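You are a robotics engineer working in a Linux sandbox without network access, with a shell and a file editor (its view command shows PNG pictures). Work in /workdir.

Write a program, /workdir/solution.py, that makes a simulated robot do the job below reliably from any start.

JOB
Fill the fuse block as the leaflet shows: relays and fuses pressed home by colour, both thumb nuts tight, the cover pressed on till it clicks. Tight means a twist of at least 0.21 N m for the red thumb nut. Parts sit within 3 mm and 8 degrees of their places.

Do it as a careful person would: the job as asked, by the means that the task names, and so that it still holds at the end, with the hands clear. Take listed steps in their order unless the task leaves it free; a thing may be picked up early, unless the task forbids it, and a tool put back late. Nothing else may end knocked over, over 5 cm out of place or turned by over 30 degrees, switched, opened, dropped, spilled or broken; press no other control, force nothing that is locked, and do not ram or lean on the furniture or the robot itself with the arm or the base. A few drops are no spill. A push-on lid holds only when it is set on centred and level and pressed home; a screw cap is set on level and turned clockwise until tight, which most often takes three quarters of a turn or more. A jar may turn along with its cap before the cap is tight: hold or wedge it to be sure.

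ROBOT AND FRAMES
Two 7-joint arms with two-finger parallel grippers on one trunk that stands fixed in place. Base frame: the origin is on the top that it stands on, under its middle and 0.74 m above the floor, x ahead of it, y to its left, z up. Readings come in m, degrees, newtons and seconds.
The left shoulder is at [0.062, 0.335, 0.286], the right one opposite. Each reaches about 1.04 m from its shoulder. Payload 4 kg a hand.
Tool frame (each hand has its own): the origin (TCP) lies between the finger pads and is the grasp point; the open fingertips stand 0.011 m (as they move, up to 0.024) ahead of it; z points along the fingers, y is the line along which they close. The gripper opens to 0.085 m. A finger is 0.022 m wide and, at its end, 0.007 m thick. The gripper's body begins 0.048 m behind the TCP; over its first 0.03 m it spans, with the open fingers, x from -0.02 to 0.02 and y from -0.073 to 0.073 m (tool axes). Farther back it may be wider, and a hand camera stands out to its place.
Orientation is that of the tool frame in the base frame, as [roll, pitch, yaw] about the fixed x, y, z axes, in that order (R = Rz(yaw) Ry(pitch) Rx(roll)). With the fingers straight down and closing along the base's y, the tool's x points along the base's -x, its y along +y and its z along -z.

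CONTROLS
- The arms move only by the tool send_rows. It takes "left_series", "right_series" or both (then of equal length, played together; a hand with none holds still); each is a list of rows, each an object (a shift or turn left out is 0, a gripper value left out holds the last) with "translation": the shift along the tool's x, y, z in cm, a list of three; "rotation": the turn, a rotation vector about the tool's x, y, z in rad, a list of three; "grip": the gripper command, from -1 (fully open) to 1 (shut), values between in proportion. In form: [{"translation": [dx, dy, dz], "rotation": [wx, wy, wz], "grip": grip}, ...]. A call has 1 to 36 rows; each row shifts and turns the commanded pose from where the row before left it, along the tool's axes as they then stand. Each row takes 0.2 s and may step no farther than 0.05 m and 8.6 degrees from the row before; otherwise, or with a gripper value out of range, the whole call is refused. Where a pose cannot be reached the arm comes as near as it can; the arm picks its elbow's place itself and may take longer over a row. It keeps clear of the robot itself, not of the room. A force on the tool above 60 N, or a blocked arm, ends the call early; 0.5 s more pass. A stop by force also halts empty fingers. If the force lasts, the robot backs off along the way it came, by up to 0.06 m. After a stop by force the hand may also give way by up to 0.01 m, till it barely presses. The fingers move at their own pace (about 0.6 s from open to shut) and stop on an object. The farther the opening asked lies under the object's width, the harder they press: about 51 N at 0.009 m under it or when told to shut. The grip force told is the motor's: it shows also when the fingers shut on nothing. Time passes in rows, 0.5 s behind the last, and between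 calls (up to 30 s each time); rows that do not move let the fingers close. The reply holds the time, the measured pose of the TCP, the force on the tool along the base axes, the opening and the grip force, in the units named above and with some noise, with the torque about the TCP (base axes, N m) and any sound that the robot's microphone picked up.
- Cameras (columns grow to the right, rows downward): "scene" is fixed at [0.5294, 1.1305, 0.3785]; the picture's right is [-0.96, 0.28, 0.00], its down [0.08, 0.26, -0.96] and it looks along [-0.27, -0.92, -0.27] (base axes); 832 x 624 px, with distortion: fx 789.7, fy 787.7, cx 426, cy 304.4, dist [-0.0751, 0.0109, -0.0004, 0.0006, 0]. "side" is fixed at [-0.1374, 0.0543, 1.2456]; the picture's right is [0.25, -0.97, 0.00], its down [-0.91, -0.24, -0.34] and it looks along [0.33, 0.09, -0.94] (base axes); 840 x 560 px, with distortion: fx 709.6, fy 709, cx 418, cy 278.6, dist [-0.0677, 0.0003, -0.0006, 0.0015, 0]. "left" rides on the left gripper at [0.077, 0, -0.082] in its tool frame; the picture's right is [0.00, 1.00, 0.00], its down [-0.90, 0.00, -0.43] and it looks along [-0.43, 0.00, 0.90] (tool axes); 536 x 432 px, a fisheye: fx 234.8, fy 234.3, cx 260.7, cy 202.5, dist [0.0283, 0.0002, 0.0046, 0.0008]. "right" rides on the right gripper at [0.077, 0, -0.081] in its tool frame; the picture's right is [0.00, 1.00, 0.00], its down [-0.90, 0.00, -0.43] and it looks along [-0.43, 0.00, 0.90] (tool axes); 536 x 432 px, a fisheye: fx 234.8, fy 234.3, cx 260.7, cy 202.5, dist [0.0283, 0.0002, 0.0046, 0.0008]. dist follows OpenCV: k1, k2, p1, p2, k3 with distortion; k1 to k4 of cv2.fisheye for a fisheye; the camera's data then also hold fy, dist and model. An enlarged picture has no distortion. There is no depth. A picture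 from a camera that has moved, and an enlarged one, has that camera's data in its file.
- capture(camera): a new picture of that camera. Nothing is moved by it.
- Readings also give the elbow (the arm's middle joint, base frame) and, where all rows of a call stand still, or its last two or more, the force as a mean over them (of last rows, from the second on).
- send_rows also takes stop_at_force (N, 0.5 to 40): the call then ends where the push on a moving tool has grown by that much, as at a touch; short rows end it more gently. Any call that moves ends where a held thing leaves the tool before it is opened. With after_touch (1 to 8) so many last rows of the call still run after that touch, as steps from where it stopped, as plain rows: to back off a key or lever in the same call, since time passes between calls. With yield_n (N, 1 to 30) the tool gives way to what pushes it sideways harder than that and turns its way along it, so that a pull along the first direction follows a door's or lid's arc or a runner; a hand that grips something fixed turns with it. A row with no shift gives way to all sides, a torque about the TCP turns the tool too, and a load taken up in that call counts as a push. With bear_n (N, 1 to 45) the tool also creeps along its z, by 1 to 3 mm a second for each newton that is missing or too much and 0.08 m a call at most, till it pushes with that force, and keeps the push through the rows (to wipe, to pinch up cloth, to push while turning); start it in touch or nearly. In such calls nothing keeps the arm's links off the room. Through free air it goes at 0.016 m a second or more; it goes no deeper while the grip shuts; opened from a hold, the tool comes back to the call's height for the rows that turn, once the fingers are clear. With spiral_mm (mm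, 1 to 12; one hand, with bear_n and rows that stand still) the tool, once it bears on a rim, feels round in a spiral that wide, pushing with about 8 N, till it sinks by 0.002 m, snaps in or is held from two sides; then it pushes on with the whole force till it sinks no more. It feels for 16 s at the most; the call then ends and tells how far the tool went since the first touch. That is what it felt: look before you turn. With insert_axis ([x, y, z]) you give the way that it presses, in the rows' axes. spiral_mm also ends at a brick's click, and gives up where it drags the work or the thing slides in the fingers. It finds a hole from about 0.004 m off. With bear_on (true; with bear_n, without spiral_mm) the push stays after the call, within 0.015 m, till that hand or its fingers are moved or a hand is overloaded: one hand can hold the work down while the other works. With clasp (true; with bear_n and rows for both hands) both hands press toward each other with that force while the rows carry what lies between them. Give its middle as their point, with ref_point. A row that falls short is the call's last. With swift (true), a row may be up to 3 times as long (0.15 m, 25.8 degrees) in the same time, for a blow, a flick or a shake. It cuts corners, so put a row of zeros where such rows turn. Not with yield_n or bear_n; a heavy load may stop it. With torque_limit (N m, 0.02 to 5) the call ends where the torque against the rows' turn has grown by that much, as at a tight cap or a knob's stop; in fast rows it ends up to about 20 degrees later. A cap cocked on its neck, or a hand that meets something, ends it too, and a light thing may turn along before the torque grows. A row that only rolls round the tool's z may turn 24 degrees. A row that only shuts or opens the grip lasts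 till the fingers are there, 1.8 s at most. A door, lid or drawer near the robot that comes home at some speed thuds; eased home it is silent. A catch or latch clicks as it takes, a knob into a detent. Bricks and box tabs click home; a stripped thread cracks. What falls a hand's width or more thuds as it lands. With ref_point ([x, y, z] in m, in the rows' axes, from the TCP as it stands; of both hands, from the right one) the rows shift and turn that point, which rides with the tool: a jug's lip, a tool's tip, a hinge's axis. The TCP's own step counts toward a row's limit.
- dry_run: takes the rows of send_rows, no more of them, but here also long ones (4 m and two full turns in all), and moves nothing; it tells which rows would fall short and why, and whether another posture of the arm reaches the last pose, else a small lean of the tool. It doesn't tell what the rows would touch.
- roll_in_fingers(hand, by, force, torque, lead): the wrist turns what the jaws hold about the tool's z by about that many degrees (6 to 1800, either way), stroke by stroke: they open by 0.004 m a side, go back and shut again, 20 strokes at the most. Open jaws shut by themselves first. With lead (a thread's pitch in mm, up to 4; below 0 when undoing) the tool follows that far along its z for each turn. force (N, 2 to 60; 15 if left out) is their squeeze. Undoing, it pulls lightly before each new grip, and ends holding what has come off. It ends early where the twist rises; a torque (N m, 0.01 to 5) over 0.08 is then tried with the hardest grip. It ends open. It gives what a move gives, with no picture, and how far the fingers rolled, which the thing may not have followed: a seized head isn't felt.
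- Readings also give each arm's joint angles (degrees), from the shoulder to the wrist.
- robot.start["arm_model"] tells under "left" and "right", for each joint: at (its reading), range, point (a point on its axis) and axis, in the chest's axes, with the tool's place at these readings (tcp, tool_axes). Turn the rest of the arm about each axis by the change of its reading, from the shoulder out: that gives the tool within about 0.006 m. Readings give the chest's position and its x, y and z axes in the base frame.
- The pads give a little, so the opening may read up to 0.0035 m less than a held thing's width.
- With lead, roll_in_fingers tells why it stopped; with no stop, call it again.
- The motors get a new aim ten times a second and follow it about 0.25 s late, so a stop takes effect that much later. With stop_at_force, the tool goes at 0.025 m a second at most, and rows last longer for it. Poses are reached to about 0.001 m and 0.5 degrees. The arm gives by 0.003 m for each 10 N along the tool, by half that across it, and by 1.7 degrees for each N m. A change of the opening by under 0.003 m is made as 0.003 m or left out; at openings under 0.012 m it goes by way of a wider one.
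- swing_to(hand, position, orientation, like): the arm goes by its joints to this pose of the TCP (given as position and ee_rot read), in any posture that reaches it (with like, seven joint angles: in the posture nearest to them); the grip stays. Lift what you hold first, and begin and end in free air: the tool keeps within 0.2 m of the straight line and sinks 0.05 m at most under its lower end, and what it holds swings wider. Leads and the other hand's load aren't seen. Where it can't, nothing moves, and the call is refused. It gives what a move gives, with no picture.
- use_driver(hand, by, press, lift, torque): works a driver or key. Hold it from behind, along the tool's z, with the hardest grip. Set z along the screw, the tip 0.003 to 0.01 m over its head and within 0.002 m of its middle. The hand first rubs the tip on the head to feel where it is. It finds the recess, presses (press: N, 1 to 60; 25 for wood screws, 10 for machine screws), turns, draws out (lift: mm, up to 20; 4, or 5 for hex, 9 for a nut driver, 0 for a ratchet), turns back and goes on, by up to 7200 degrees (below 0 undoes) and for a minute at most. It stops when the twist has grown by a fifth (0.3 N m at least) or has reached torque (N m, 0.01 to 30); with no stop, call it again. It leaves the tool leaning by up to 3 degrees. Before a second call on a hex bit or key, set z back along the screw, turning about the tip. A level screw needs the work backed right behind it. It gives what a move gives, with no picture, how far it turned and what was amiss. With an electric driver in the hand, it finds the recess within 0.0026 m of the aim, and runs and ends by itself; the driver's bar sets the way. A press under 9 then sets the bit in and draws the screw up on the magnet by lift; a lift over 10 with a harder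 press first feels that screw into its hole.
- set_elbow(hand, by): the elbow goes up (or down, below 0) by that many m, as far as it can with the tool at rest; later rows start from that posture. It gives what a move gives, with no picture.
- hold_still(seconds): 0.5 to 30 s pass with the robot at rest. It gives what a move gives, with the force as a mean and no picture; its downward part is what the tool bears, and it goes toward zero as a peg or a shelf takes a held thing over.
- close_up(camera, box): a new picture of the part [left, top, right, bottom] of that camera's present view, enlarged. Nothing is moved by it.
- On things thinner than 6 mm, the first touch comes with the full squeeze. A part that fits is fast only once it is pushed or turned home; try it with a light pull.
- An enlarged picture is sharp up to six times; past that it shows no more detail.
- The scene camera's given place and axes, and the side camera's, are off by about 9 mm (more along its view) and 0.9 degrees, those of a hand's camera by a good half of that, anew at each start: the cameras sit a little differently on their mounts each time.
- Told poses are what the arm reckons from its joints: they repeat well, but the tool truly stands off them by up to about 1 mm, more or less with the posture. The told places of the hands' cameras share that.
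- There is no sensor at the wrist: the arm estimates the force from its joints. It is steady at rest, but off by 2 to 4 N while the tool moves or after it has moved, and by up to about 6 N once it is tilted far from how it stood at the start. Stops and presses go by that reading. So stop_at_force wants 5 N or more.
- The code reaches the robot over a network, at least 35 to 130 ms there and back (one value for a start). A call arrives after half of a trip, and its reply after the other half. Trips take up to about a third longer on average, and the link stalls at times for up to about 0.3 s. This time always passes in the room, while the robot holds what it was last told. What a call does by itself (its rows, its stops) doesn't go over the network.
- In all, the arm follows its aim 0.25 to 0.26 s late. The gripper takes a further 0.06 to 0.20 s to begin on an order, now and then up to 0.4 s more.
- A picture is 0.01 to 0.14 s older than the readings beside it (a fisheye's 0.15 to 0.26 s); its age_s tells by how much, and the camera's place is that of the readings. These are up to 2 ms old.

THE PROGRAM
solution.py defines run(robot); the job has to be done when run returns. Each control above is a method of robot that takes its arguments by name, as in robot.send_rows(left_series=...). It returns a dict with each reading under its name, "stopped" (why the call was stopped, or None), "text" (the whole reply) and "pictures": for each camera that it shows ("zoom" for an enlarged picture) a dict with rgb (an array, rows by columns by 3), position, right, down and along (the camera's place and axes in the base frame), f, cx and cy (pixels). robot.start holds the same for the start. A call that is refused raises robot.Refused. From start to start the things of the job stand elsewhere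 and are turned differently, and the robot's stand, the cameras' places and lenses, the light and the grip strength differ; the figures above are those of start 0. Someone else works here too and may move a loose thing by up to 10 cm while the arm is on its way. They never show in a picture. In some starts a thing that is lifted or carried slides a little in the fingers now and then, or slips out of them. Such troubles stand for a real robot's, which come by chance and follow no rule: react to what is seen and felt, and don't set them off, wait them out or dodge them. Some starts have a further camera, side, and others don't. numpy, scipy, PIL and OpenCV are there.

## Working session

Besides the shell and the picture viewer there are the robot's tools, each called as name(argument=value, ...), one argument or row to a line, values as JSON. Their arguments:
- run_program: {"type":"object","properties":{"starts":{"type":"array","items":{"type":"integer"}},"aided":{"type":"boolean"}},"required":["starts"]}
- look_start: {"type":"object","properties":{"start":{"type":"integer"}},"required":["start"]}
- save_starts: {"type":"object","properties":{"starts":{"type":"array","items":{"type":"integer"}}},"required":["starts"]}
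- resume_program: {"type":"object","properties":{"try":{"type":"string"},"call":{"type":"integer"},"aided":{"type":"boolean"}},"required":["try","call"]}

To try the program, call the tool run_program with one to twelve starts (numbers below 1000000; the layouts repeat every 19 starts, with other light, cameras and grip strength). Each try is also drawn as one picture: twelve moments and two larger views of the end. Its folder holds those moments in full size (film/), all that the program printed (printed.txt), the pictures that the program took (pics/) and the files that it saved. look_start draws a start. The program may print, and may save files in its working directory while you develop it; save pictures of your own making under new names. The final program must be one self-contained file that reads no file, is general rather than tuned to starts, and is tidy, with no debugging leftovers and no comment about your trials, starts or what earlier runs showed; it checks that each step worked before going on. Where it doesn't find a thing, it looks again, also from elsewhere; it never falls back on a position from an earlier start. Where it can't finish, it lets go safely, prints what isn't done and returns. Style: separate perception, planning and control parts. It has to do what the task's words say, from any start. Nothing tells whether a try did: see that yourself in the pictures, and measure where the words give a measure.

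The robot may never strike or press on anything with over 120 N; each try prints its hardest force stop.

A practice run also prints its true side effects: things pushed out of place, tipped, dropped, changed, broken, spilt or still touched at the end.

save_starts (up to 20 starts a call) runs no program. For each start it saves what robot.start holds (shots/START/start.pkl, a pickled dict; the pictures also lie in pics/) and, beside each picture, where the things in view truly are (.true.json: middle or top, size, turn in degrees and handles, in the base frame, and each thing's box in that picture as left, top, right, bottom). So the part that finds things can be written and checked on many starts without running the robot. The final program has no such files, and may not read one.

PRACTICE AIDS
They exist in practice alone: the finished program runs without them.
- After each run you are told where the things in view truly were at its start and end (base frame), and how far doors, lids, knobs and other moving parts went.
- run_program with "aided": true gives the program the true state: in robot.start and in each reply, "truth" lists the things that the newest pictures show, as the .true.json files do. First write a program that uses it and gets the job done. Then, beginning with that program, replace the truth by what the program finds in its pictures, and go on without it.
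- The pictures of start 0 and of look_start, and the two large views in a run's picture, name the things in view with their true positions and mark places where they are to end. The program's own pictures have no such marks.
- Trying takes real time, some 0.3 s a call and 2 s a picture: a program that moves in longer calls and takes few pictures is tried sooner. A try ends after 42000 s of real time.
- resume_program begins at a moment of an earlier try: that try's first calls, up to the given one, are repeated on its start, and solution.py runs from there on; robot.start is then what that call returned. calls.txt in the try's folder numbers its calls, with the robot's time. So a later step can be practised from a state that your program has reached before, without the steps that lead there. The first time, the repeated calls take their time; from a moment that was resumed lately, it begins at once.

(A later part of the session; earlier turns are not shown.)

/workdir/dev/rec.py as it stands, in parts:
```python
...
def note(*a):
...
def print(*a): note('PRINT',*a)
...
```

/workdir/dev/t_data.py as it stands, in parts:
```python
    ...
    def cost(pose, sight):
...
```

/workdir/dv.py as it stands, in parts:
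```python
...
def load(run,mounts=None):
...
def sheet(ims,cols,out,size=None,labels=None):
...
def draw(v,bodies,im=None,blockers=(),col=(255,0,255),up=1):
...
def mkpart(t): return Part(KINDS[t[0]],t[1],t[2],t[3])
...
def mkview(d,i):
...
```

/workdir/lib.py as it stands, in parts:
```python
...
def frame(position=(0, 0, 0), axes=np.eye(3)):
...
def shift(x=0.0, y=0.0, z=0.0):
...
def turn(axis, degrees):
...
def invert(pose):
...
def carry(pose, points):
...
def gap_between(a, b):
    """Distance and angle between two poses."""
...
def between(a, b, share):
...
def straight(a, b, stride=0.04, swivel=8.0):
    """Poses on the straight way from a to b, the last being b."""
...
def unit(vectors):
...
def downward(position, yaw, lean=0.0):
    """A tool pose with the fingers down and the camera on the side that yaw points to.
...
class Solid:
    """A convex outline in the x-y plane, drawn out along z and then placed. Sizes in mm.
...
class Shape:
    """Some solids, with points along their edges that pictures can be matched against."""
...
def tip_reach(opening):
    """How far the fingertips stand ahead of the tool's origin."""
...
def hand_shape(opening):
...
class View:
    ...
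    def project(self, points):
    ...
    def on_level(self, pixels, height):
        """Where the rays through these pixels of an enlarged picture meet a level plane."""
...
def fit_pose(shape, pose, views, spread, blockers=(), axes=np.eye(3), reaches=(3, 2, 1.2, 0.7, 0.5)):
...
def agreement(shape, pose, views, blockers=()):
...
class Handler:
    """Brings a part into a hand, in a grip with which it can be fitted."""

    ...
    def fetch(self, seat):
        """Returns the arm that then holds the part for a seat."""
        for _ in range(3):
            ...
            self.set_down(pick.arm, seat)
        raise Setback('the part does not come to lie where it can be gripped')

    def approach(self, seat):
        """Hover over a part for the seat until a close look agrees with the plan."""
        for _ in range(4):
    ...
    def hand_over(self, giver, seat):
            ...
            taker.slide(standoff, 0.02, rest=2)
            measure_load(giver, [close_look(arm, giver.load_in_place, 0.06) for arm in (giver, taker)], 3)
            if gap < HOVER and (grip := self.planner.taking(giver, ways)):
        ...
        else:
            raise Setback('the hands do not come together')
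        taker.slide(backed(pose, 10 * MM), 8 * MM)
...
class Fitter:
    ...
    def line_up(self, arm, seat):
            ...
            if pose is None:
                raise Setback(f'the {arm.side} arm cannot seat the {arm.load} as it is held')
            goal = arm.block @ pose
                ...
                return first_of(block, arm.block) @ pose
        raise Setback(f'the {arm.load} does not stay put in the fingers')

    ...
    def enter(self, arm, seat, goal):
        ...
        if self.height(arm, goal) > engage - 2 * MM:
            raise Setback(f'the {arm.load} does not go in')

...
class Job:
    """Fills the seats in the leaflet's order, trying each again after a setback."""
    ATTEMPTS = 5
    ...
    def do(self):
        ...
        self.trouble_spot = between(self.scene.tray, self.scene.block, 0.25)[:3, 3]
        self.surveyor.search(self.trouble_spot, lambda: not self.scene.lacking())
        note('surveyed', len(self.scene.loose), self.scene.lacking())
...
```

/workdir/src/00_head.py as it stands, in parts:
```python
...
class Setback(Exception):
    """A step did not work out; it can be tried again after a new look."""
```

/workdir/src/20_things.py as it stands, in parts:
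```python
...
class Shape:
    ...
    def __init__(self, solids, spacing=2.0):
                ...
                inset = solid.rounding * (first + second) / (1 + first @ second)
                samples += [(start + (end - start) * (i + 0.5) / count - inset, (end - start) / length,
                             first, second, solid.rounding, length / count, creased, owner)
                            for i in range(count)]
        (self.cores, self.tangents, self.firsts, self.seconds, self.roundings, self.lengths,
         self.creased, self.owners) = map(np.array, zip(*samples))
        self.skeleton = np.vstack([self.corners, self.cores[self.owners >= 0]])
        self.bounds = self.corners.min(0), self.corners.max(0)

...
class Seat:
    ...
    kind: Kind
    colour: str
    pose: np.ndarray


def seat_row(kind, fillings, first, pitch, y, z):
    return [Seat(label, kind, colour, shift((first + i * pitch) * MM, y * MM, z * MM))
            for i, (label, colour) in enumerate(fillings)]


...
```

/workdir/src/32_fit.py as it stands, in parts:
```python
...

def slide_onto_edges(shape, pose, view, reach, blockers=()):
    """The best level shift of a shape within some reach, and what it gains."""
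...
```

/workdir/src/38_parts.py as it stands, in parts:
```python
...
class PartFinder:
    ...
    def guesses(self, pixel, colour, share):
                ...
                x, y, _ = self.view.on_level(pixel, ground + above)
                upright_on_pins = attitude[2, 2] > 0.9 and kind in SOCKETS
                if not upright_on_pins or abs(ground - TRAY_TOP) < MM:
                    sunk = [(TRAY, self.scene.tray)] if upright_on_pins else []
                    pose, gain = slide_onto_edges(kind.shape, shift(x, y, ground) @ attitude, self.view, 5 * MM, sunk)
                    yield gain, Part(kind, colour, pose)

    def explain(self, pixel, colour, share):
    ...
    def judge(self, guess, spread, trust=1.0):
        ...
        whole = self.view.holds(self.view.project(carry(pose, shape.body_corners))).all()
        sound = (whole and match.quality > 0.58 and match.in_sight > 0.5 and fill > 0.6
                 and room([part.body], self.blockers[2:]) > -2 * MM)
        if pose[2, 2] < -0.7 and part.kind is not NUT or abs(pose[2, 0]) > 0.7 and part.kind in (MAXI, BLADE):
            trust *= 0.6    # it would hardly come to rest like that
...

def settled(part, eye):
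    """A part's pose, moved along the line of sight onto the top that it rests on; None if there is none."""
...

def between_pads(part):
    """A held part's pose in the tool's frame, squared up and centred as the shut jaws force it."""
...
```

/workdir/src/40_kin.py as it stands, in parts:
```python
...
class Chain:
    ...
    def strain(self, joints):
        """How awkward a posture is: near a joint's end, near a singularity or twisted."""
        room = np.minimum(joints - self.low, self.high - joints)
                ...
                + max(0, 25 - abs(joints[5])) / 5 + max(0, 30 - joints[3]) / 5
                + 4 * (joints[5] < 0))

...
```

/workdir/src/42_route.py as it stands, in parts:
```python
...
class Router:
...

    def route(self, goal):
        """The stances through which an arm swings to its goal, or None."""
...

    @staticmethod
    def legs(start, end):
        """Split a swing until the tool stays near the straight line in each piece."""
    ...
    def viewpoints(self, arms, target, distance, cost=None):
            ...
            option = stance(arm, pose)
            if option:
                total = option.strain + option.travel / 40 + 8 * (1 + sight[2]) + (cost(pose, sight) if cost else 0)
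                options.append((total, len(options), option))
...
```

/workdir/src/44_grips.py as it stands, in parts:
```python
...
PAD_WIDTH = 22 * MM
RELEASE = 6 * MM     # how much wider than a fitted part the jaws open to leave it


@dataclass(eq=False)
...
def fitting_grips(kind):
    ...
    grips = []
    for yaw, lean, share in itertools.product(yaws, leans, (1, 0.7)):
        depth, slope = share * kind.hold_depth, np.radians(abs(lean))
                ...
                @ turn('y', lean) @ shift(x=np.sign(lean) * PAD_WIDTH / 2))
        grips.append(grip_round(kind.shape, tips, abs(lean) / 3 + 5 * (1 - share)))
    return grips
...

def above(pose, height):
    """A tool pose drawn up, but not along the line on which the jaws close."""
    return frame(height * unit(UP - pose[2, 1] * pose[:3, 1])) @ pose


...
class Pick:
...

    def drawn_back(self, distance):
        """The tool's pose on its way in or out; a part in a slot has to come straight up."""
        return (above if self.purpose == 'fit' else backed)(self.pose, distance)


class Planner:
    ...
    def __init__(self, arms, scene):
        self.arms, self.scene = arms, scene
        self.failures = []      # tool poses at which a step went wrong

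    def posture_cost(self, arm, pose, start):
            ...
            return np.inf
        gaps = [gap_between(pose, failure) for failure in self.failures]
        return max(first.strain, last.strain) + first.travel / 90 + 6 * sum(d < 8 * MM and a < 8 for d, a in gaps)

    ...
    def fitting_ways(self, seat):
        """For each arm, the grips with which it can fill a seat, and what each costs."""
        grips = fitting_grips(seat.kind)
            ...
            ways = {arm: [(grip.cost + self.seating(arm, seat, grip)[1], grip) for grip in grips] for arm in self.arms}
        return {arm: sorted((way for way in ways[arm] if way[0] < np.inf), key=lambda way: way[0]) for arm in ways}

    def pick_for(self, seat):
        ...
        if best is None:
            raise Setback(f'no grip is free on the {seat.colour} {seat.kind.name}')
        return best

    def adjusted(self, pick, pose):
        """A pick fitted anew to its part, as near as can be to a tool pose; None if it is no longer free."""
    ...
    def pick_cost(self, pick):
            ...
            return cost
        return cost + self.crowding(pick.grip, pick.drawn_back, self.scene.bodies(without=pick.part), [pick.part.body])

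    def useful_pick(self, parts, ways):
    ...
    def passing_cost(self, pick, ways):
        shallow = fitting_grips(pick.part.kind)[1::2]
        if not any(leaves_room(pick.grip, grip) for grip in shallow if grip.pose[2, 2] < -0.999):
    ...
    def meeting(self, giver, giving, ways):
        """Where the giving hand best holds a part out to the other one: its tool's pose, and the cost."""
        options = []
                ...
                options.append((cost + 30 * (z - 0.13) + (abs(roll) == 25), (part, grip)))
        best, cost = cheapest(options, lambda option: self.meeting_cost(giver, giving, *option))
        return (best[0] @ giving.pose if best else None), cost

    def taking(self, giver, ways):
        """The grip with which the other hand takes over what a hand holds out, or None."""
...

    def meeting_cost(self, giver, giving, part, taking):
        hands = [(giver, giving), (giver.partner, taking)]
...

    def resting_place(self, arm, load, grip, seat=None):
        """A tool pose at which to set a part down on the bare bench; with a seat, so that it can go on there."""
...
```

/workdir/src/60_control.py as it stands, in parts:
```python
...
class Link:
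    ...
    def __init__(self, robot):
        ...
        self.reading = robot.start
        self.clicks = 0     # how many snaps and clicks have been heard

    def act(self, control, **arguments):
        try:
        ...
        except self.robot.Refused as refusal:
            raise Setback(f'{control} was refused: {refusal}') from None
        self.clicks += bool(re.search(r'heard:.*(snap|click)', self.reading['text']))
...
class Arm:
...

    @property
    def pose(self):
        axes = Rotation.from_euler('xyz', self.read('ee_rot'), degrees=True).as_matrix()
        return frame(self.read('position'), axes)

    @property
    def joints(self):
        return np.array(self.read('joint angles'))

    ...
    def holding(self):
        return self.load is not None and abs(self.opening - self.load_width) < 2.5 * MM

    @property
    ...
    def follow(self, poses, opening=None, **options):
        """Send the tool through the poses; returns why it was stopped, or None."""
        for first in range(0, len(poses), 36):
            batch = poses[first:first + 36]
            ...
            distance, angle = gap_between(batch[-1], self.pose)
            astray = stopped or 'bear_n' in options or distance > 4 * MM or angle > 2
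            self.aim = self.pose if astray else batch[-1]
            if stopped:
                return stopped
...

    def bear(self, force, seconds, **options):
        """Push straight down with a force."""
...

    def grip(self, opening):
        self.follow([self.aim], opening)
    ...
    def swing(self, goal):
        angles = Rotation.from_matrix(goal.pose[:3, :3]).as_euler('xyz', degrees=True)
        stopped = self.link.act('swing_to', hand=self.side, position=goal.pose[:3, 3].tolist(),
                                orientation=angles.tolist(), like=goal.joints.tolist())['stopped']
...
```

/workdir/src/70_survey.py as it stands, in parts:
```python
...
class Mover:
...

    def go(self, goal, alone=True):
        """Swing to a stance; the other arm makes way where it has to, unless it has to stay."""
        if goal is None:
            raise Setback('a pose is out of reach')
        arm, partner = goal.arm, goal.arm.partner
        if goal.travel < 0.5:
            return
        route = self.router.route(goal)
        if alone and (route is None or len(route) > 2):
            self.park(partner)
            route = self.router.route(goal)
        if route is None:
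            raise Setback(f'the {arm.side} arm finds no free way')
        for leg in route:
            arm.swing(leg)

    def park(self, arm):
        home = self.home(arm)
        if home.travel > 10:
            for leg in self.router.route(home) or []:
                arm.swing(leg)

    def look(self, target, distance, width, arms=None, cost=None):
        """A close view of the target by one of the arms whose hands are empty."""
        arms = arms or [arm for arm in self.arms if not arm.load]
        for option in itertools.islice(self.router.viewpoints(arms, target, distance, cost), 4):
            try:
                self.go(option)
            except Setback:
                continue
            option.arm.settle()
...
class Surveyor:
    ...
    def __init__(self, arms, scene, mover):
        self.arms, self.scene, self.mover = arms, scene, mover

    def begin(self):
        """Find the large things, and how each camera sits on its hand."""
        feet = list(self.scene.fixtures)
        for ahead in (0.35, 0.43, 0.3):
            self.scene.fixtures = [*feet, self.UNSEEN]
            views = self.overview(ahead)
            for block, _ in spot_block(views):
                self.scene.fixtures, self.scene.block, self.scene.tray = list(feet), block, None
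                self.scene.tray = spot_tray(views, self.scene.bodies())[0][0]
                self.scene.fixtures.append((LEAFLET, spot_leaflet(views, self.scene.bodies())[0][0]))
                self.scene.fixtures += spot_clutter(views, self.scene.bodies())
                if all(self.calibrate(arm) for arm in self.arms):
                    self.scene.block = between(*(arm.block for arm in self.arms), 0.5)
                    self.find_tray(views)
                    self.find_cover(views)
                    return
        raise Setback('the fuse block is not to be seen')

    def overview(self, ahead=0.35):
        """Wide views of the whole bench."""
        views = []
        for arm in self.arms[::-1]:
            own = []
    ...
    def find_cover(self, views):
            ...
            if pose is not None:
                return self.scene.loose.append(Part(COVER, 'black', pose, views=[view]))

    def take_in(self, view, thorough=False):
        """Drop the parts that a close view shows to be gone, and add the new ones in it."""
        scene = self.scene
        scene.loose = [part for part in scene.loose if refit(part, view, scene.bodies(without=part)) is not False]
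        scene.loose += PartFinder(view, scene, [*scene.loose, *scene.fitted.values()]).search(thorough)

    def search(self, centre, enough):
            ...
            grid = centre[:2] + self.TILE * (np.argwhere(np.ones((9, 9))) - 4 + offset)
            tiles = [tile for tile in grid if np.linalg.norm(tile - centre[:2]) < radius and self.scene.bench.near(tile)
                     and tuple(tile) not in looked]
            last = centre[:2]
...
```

View /tmp/v.png

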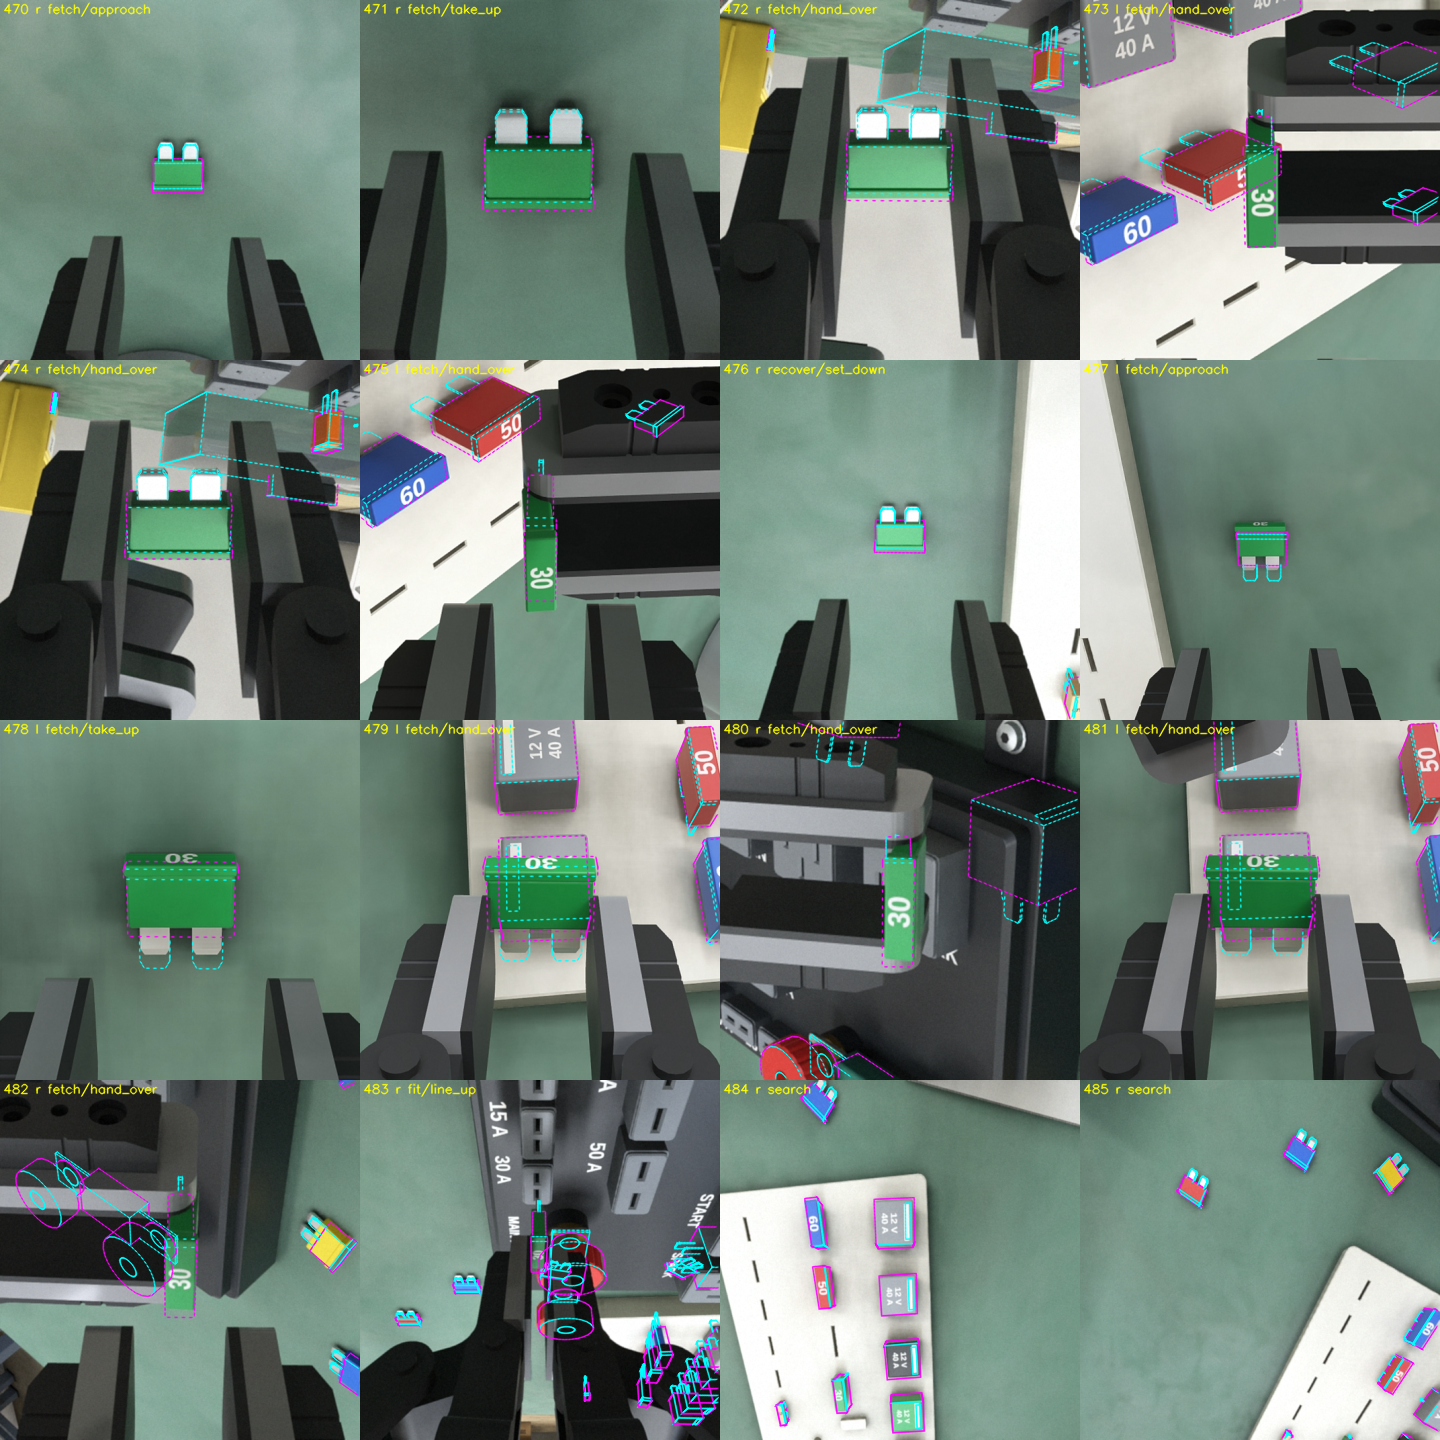

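```bash
cd /workdir && cat dev/det.py | head -40; ./py - <<'E'
import json,glob
d=json.load(open(sorted(glob.glob('shots/2/pics/*.true.json'))[0])); print({k:v for k,v in d.items() if k!='things'})
seen=set()
for f in sorted(glob.glob('shots/2/pics/*.true.json')):
  for t in json.load(open(f))['things']:
    if t['name'] not in seen: seen.add(t['name']); print({k:v for k,v in t.items() if k!='box'})
E
```

```text
from dv import *
import sys,time,os
from multiprocessing import Pool
def scene_of(V,d):
    sc=Scene([(TRUNK,np.eye(4)),(ARM_BASE,shift(0.062,0.335)),(ARM_BASE,shift(0.062,-0.335)),(LEAFLET,d['leaf'])],block=d['blocks']['left'])
    tv=[v for v in V if v.tag=='tray']; sc.tray=fit_pose(TRAY,d['tray'],tv,(10,10,0.5,0.2,0.2,4),reaches=(10,6,3,2,1))
    cv=[v for v in V if v.tag=='cover']; c=fit_pose(COVER.shape,d['cover'],cv,(10,10,0.5,0.2,0.2,5),reaches=(10,6,3,2,1))
    sc.loose=[Part(COVER,'black',c,agreement(COVER.shape,c,cv).quality,cv)]
    sc.fixtures+=spot_clutter([v for v in V if v.tag=='wide'],sc.bodies())
    return sc
def job(run):
    cv2.setNumThreads(1)
    V,d=load(run); sc=scene_of(V,d); t0=time.time(); out=[]; ims=[]
    for v in V:
        if v.tag in('tray','tile'):
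            for p in PartFinder(v,sc,sc.loose).search(): sc.loose.append(p)
    T=truth(int(run.split('start')[1])); used=set(); worst=0
    for p in sc.loose[1:]:
        c=carry(p.pose,(p.kind.shape.bounds[0]+p.kind.shape.bounds[1])/2)
        i=int(np.argmin([np.linalg.norm(c-t['centre']) for t in T])); e=np.linalg.norm(c-T[i]['centre'])/MM
        ok=e<4 and (p.colour in T[i]['name'] or p.kind is MAIN) and p.kind.name.split()[0] in T[i]['name']
        if ok: used.add(i); worst=max(worst,e)
        tilt=np.degrees(np.arccos(p.pose[2,2]))
        if (not ok and p.kind is not NUT) or p.quality<0.62 or (p.kind is NUT and p.quality<0.7) or min(tilt,abs(tilt-90),180-tilt)>6:
            v=p.views[0]; u=v.project(p.middle); up=200/(0.06*v.scale(p.middle)); im=draw(v,[p.body],up=up)
            ims.append((cv2.getRectSubPix(im,(200,200),tuple((u+.5)*up-.5)),f'{run[-2:]} {p.colour} {p.kind.name[:5]} q{p.quality:.2f} t{tilt:.0f}'+('' if ok or p.kind is NUT else f' BAD')))
    miss=[t for i,t in enumerate(T) if i not in used]
    for t in miss:
        v=min([v for v in V if v.tag=='tile'],key=lambda v:np.abs(v.project(np.array(t['centre']))-268).max()); u=v.project(np.array(t['centre']))
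        ims.append((cv2.resize(cv2.getRectSubPix(v.rgb,(120,120),tuple(u)),(200,200)),f'{run[-2:]} MISS '+t['name'][:12]))
    for p in sc.loose: p.views=[]
    os.makedirs('scenes',exist_ok=True)
    pickle.dump(dict(block=sc.block,tray=sc.tray,leaf=d['leaf'],clutter=sc.fixtures[4:],parts=[(p.kind.name,p.colour,p.pose) for p in sc.loose]),open(f'scenes/{int(run.split("start")[1])%19}.pkl','wb'))
    print(run[-2:],'n',len(sc.loose)-1,'miss',len(miss),'worst %.1f'%worst,'cover q %.2f'%sc.loose[0].quality,'%.0fs'%(time.time()-t0),flush=True)
    return ims
if __name__=='__main__':
    runs=sys.argv[1:] or [r[5:] for r in sorted(glob.glob('runs/01[23]*'))]
    with Pool(2) as P: R=sum(P.map(job,runs,1),[])
    if R: sheet([r[0] for r in R[:50]],10,'v/a.png',labels=[r[1] for r in R])
{'time_s': 0.0}
{'name': 'main fuse', 'centre': [0.385, -0.223, 0.028], 'size': [0.068, 0.017, 0.011], 'yaw': -85.0, 'tilt': 0, 'foot_top_z': [0.023, 0.034]}
{'name': 'black plug-in relay', 'centre': [0.428, -0.135, 0.025], 'size': [0.028, 0.028, 0.036], 'yaw': -85.0, 'tilt': 0, 'foot_top_z': [0.007, 0.043]}
{'name': 'grey plug-in relay', 'centre': [0.419, -0.04, 0.025], 'size': [0.028, 0.028, 0.036], 'yaw': -85.0, 'tilt': 0, 'foot_top_z': [0.007, 0.043]}
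{'name': 'green plug-in relay', 'centre': [0.432, -0.183, 0.025], 'size': [0.028, 0.028, 0.036], 'yaw': -85.0, 'tilt': 0, 'foot_top_z': [0.007, 0.043]}
{'name': 'orange maxi fuse', 'centre': [0.369, -0.124, 0.023], 'size': [0.029, 0.009, 0.034], 'yaw': -85.0, 'tilt': 0, 'foot_top_z': [0.006, 0.04]}
{'name': 'blue maxi fuse', 'centre': [0.361, -0.041, 0.023], 'size': [0.029, 0.009, 0.034], 'yaw': -85.0, 'tilt': 0, 'foot_top_z': [0.006, 0.04]}
{'name': 'green maxi fuse', 'centre': [0.372, -0.166, 0.023], 'size': [0.029, 0.009, 0.034], 'yaw': -85.0, 'tilt': 0, 'foot_top_z': [0.006, 0.04]}
{'name': 'red maxi fuse', 'centre': [0.365, -0.082, 0.023], 'size': [0.029, 0.009, 0.034], 'yaw': -85.0, 'tilt': 0, 'foot_top_z': [0.006, 0.04]}
{'name': 'red blade fuse', 'centre': [0.09, -0.051, 0.002], 'size': [0.019, 0.005, 0.019], 'yaw': -125.0, 'tilt': 88, 'foot_top_z': [0.0, 0.005]}
{'name': 'blue blade fuse', 'centre': [0.367, 0.041, 0.002], 'size': [0.019, 0.005, 0.019], 'yaw': -41.0, 'tilt': 88, 'foot_top_z': [0.0, 0.005]}
{'name': 'beige blade fuse', 'centre': [0.318, -0.186, 0.021], 'size': [0.019, 0.005, 0.019], 'yaw': -85.0, 'tilt': 0, 'foot_top_z': [0.012, 0.03]}
{'name': 'yellow blade fuse', 'centre': [0.277, 0.037, 0.002], 'size': [0.019, 0.005, 0.019], 'yaw': -15.0, 'tilt': 88, 'foot_top_z': [0.0, 0.005]}
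{'name': 'green blade fuse', 'centre': [0.128, 0.075, 0.002], 'size': [0.019, 0.005, 0.019], 'yaw': -57.0, 'tilt': 88, 'foot_top_z': [0.0, 0.005]}
```

```bash
cd /workdir && ./py - <<'E'
from dv import *
d=pickle.load(open('runs/014_start21/rec.pkl','rb'))
def pads(opening):
    gap=opening/2/MM; tip=tip_reach(opening)/MM; out=[]
    arc=[(7+4*np.sin(a),tip-4+4*np.cos(a)) for a in np.radians([90,60,30,0])]
    outline=[(11,tip-37.5)]+arc+[(-x,z) for x,z in arc[::-1]]+[(-11,tip-37.5)]
    for side in (turn('z',0),turn('z',180)):
        out.append(Solid(outline,-gap-7,-gap,place=side@turn('x',90)))
    return Shape(out,1.5)
ims=[]
for i in (473,475,480,482,474,481):
    v=mkview(d,i); r=d['views'][i]; w,p=r['partner']
    v.hands=v.hands[:1]
    im=draw(v,[(pads(w),p),(pads(r['opening']),r['tool'])])
    ims.append(im)
sheet(ims,3,'/tmp/v.png')
E
```

```text
(no output)
```

View /tmp/v.png

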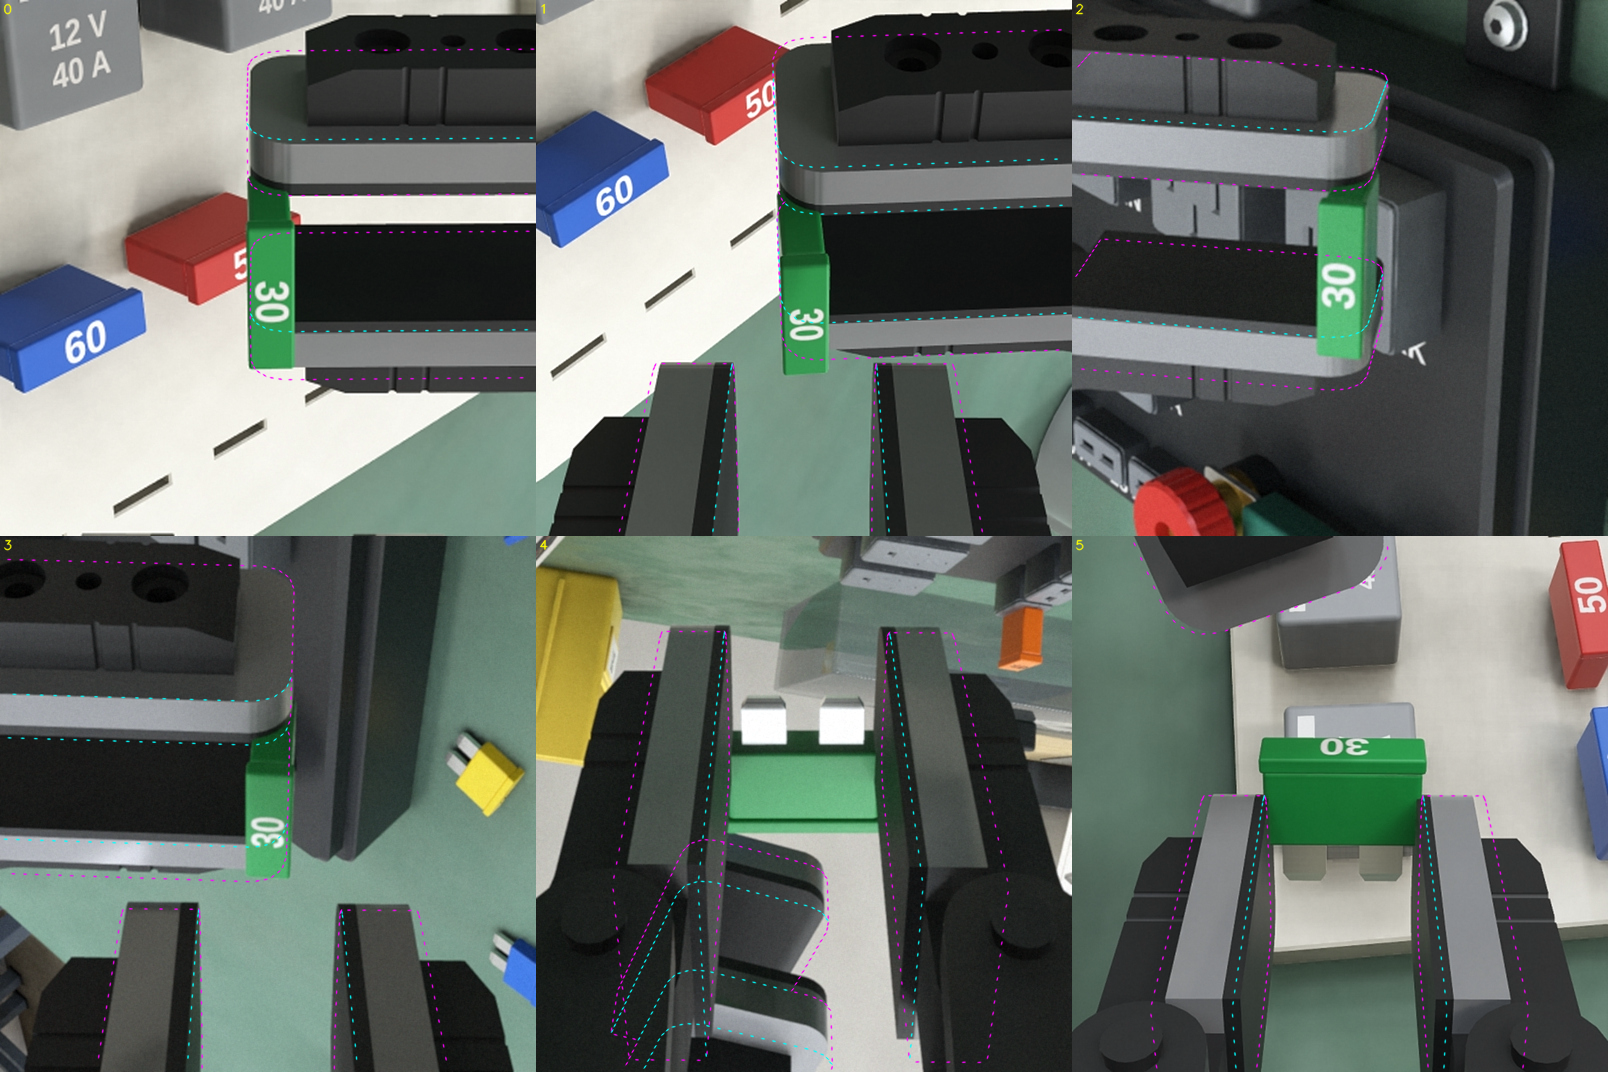

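```bash
cd /workdir && ./py - <<'E'
from dv import *
d=pickle.load(open('runs/014_start21/rec.pkl','rb'))
ims=[]
for a,b in ((472,473),(474,475),(479,480),(481,482)):
    va,vb=mkview(d,a),mkview(d,b); r=d['views'][a]
    p=mkpart(d['views'][472 if a<476 else 479]['state']['loads'][r['side']][0]); pose0=r['tool']@p.pose; axes=r['tool'][:3,:3]; res=[]
    for dx,dz in itertools.product((-2,0,2),(-2,0,2)):
        st=frame(axes@[dx*MM,0,dz*MM])@pose0
        q=fit_pose(p.kind.shape,st,[va,vb],(3,0.7,3,1,12,1),axes=axes,reaches=(2,1.5,1,0.7,0.5))
        ag=agreement(p.kind.shape,q,[va,vb]); loc=invert(r['tool'])@q
        res.append((ag.gain,ag.quality,(carry(loc,p.kind.shape.middle)-carry(p.pose,p.kind.shape.middle))/MM,gap_between(q,pose0)[1],q))
    res.sort(key=lambda x:-x[0])
    print(a,[('%.0f %.2f'%x[:2],x[2].round(1),round(x[3])) for x in res[::2]])
    for v in (va,vb):
        u=v.project(carry(res[0][4],p.kind.shape.middle)); im=draw(v,[(p.kind.shape,res[0][4])],up=1.6,blockers=v.hands); ims.append(cv2.getRectSubPix(im,(380,380),tuple(u*1.6)))
sheet(ims,4,'/tmp/v.png')
E
```

```text
472 [('70 0.85', array([ 1. , -0.3, -0.5]), 1), ('70 0.84', array([ 1. , -0.3, -0.5]), 1), ('70 0.84', array([ 1. , -0.3, -0.5]), 1), ('67 0.83', array([ 1.3, -0.4, -0.6]), 3), ('47 0.70', array([-0.8, -0.4, -0.3]), 1)]
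474 [('65 0.82', array([ 0.5, -0.4, -0.1]), 2), ('63 0.84', array([ 0.9, -0.4, -0.3]), 1), ('63 0.84', array([ 0.9, -0.4, -0.4]), 1), ('52 0.75', array([ 2.6, -0.5, -1.1]), 8), ('41 0.69', array([ 3.6, -1. , -0.8]), 5)]
479 [('94 0.91', array([-0.9, -0.2,  1.4]), 12), ('93 0.90', array([-0.9, -0.1,  1.4]), 12), ('75 0.81', array([-0.4, -0.1,  0.9]), 7), ('53 0.69', array([ 0.2, -0.1,  0.3]), 1), ('17 0.48', array([ 2.1,  0.4, -3.1]), 3)]
481 [('84 0.90', array([-0.9, -0.1,  1.3]), 12), ('83 0.90', array([-0.9, -0.1,  1.4]), 12), ('83 0.90', array([-0.9, -0.1,  1.3]), 12), ('81 0.88', array([-0.8, -0.1,  1.3]), 11), ('29 0.57', array([-3.2, -0. , -0.3]), 5)]
```

View /tmp/v.png

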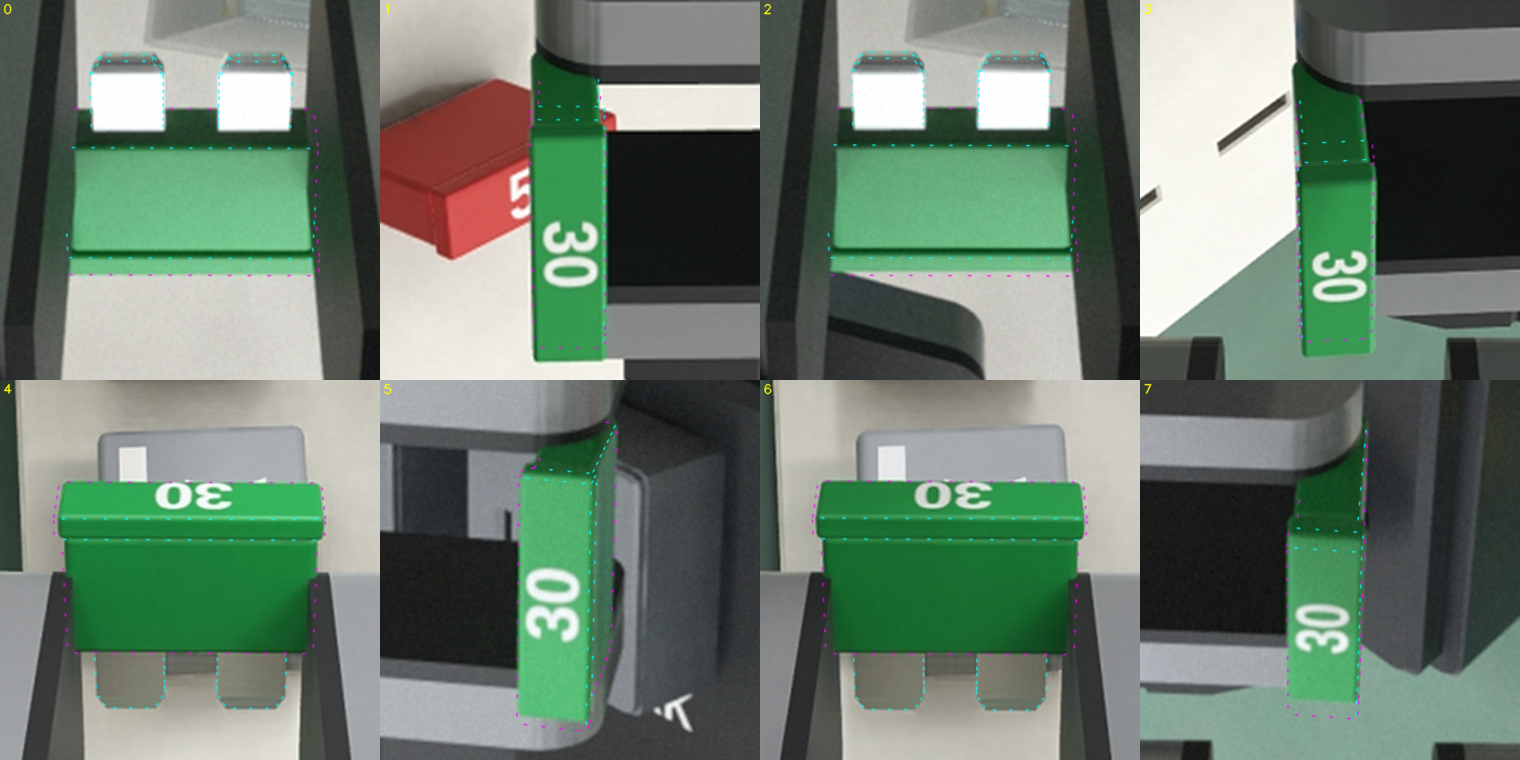

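```bash
cd /workdir && git add -A . >/dev/null 2>&1; cat .gitignore 2>/dev/null; ./py - <<'E'
import re
def sub(path, old, new, count=1):
    s=open(path).read(); assert old in s, (path, old); open(path,'w').write(s.replace(old,new,count))
sub('src/00_head.py','''    """A step did not work out; it can be tried again after a new look."""
''','''    """A step did not work out; it can be tried again after a new look."""


class Refusal(Setback):
    """The robot would not do a call, and nothing has moved."""
''')
sub('src/20_things.py','''                samples += [(start + (end - start) * (i + 0.5) / count - inset, (end - start) / length,
                             first, second, solid.rounding, length / count, creased, owner)
                            for i in range(count)]
        (self.cores, self.tangents, self.firsts, self.seconds, self.roundings, self.lengths,
         self.creased, self.owners) = map(np.array, zip(*samples))
        self.skeleton = np.vstack([self.corners, self.cores[self.owners >= 0]])
''','''                samples += [(start + (end - start) * (i + 0.5) / count, inset, (end - start) / length,
                             first, second, solid.rounding, length / count, creased, owner)
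                            for i in range(count)]
        (points, insets, self.tangents, self.firsts, self.seconds, self.roundings, self.lengths,
         self.creased, self.owners) = map(np.array, zip(*samples))
        self.cores = points - insets    # the centres of the edges' roundings
        self.skeleton = np.vstack([self.corners, points[self.owners >= 0]])
''')
sub('src/32_fit.py','''def slide_onto_edges(''','''def best_of(shape, poses, views, blockers=()):
    """The pose that agrees best with some views, and its quality. The first one has a small lead."""
    matches = [agreement(shape, pose, views, blockers) for pose in poses]
    best = np.argmax([match.gain + 0.04 * abs(match.gain) * (match is matches[0]) for match in matches])
    return poses[best], matches[best].quality


def slide_onto_edges(''')
sub('src/40_kin.py','''        """How awkward a posture is: near a joint's end, near a singularity or twisted."""''','''        """How awkward a posture is: near a joint's end or a singularity, twisted or far across."""''')
sub('src/40_kin.py','''                + 4 * (joints[5] < 0))''','''                + 4 * (joints[5] < 0) + max(0, joints[0] - 60) / 6)''')

s=open('src/38_parts.py').read()
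a=s.index('def settled('); b=s.index('def between_pads(')
s=s[:a]+'''def settled(part, eye, within=4):
    """A part's pose, levelled by up to some degrees and moved along the line of sight onto the top
    that it rests on; None if there is no such top."""
    pose, shape = part.pose, part.kind.shape
    axis = np.abs(pose[2, :3]).argmax()
    level = Rotation.align_vectors([UP], [pose[:3, axis] * np.sign(pose[2, axis])])[0]
    if level.magnitude() < np.radians(within):
        pose = frame(part.middle) @ frame(axes=level.as_matrix()) @ frame(-part.middle) @ pose
    low, body_low = (carry(pose, corners)[:, 2].min() for corners in (shape.corners, shape.body_corners))
    gaps = [low, low - TRAY_TOP, *(body_low - place[2, 3] for kind, place in TRAY_PLACES if kind is part.kind)]
    gap, sight = min(gaps, key=abs), eye - part.middle
    if abs(gap) > 3 * MM:
        return None
    return frame(-gap * sight / sight[2]) @ (pose if within > 4 else part.pose)


def refit(part, view, scene, closely=False):
    """Match a loose part with a new view. Tells whether it is still there; None if the view can't tell."""
    shape, blockers = part.kind.shape, scene.bodies(without=part)
    if Outline(shape, part.pose, view, [*blockers, *view.hands]).in_sight < 0.6:
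        return None

    def fitted(start):
        pose = fit_pose(shape, start, [view], (2, 2, 0.3, 2.5, 2.5, 6), blockers)
        resting = settled(replace(part, pose=pose), view.eye)
        if resting is None:
            return fit_pose(shape, pose, [*part.views[-2:], view], PartFinder.PROPPED, blockers)
        return fit_pose(shape, resting, [view], (1, 1, 0.1, 2, 2, 3), blockers, reaches=(1, 0.7, 0.5))

    starts = [part.pose]
    if closely:
        away, level = unit((part.middle - view.eye) * [1, 1, 0]), first_of(settled(part, view.eye, 25), part.pose)
        starts += [frame(away * nudge * MM) @ level for nudge in (0, 2.5, -2.5)]
    pose, quality = best_of(shape, [fitted(start) for start in starts], [view], blockers)
    if quality < 0.55 or sunk_into(shape, pose, scene.block):
        return False
    part.pose, part.quality, part.views = pose, quality, [*part.views[-2:], view]
    return True


def sunk_into(shape, pose, block):
    """Whether a part's body would lie inside the bench or the block."""
    corners = carry(pose, shape.body_corners)
    return min(corners[:, 2].min(), BLOCK.distances(carry(invert(block), corners)).min()) < -3 * MM


def fit_held(part, tool, views):
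    """The pose of a part between the pads of a hand at a pose, as some views show it, and its quality.

    One view cannot tell how far the part has slid along the line of sight.
    """
    shape, axes, doubt = part.kind.shape, tool[:3, :3], 1 if len(views) == 1 else 3
    sight = unit((part.middle - views[0].eye) @ axes * [1, 0, 1])
    across = np.cross(sight, [0, 1, 0])
    pivot = frame(part.middle, axes)
    for nudges, angles in (((0, 2, -2), (0,)), ((0, 3, -3, 6, -6), (0, 15, -15))):
        starts = [pivot @ frame((a * across + b * sight) * MM) @ turn('y', angle) @ invert(pivot) @ part.pose
                  for a, b, angle in itertools.product(nudges, nudges[:1 if len(views) == 1 else 3], angles)]
        poses = [fit_pose(shape, start, views, (doubt, 0.7, doubt, 1, 4 * doubt, 1), axes=axes) for start in starts]
        pose, quality = best_of(shape, poses, views)
        if quality > 0.7:
            break
    return pose, quality


'''+s[b:]
s=s.replace('''                upright_on_pins = attitude[2, 2] > 0.9 and kind in SOCKETS
                if not upright_on_pins or abs(ground - TRAY_TOP) < MM:
                    sunk = [(TRAY, self.scene.tray)] if upright_on_pins else []
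                    pose, gain = slide_onto_edges(kind.shape, shift(x, y, ground) @ attitude, self.view, 5 * MM, sunk)
                    yield gain, Part(kind, colour, pose)
''','''                pins_down = attitude[2, 2] > 0.9 and kind in SOCKETS
                if not pins_down or abs(ground - TRAY_TOP) < MM:
                    sunk = [(TRAY, self.scene.tray)] if pins_down else []
                    pose, gain = slide_onto_edges(kind.shape, shift(x, y, ground) @ attitude, self.view, 5 * MM, sunk)
                    yield gain, Part(kind, colour, pose)
                elif kind is RELAY:
                    ground -= kind.shape.bounds[0][2]
                    x, y, _ = self.view.on_level(pixel, ground + above)
                    pose, gain = slide_onto_edges(kind.shape, shift(x, y, ground) @ attitude, self.view, 5 * MM)
                    yield gain, Part(kind, colour, pose)
''')
s=s.replace('''        sound = (whole and match.quality > 0.58 and match.in_sight > 0.5 and fill > 0.6
                 and room([part.body], self.blockers[2:]) > -2 * MM)
''','''        like_block = part.colour in NEUTRAL and room([part.body], self.blockers[:1]) < 10 * MM
        sound = (whole and match.quality > 0.58 + 0.12 * like_block and match.in_sight > 0.5 and fill > 0.6
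                 and room([part.body], self.blockers[2:]) > -2 * MM and not sunk_into(shape, pose, self.scene.block))
''')
open('src/38_parts.py','w').write(s)

s=open('src/42_route.py').read()
a=s.index('    def route(self, goal):'); b=s.index('    @staticmethod\n    def legs')
s=s[:a]+'''    def routes(self, goal, detours):
        """The free ones among the first so many ways to a goal, as lists of stances to swing through."""
        arm = goal.arm
        ends = Stance(arm, arm.pose, arm.joints, 0), goal
        rooms = [self.room_at(arm, end.pose, end.joints) for end in ends]

        def is_free(joints):
            pose = arm.chain.forward(joints)[0]
            margins = [least - 0.3 * abs(least) + 0.05 * gap_between(pose, end.pose)[0] for least, end in zip(rooms, ends)]
            return self.room_at(arm, pose, joints) >= min(self.MARGIN, *margins)

        for detour in itertools.islice(self.detours(*ends), detours if rooms[1] > 2 * MM else 0):
            pieces = list(itertools.pairwise([ends[0], *detour, goal]))
            if all(detour) and all(is_free(joints) for a, b in pieces for joints in steps(a.joints, b.joints, 3)):
                yield [leg for a, b in pieces for leg in self.legs(a, b)]

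    @staticmethod
    def detours(start, goal):
        """Lists of stances to go by, from none to far-fetched ones; None stands for one out of reach."""
        arm, chance = goal.arm, np.random.default_rng(0)

        def raised(pose, height):
            return stance(arm, shift(z=max(height - pose[2, 3], 0.03)) @ pose)

        yield []
        for height in (0.22, 0.34):
            yield [raised(between(start.pose, goal.pose, 0.5), height)]
            yield [raised(start.pose, height)]
            yield [raised(goal.pose, height)]
            yield [raised(start.pose, height), raised(goal.pose, height)]
        while True:
            spot = chance.uniform([0.25, -0.1, 0.2], [0.55, 0.6, 0.5]) * [1, arm.outward, 1]
            aside = stance(arm, downward(spot, chance.uniform(-120, 120)))
            yield [aside]
            yield [stance(arm, backed(start.pose, 0.08)), aside, stance(arm, backed(goal.pose, 0.08))]

'''+s[b:]
s=s.replace('''            if option:
                total =''','''            if option and option.strain < 9:
                total =''')
open('src/42_route.py','w').write(s)

s=open('src/44_grips.py').read()
s=s.replace("itertools.product(yaws, leans, (1, 0.7)):","itertools.product(yaws, leans, DEPTH_SHARES):")
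s=s.replace("grips.append(grip_round(kind.shape, tips, abs(lean) / 3 + 5 * (1 - share)))","grips.append(grip_round(kind.shape, tips, abs(lean) / 3 + 16 * (1 - share) ** 2))")
s=s.replace('''RELEASE = 6 * MM     # how much wider than a fitted part the jaws open to leave it
''','''RELEASE = 6 * MM                # how much wider than a fitted part the jaws open to leave it
DEPTH_SHARES = (1, 0.7, 0.5)    # of a part's usual hold depth
''')
s=s.replace("shallow = fitting_grips(pick.part.kind)[1::2]","shallow = fitting_grips(pick.part.kind)[1::len(DEPTH_SHARES)]")
s=s.replace('''    def drawn_back(self, distance):
        """The tool's pose on its way in or out; a part in a slot has to come straight up."""
        return (above if self.purpose == 'fit' else backed)(self.pose, distance)
''','''    @property
    def way_out(self):
        """The direction in which the hand comes back; a part in a slot has to come straight up."""
        return upward(self.pose) if self.purpose == 'fit' else -self.pose[:3, 2]

    def drawn_back(self, distance):
        return frame(distance * self.way_out) @ self.pose
''')
s=s.replace('''def above(pose, height):
    """A tool pose drawn up, but not along the line on which the jaws close."""
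    return frame(height * unit(UP - pose[2, 1] * pose[:3, 1])) @ pose
''','''def upward(pose):
    """The steepest way up for a tool that does not lead along the line on which its jaws close."""
    return unit(UP - pose[2, 1] * pose[:3, 1])


def above(pose, height):
    return frame(height * upward(pose)) @ pose
''')
s=s.replace("self.failures = []      # tool poses at which a step went wrong","self.tried = []     # tool poses that have had their turn")
s=s.replace("gaps = [gap_between(pose, failure) for failure in self.failures]","gaps = [gap_between(pose, other) for other in self.tried if np.abs(other - pose)[:3, 3].max() < 8 * MM]")
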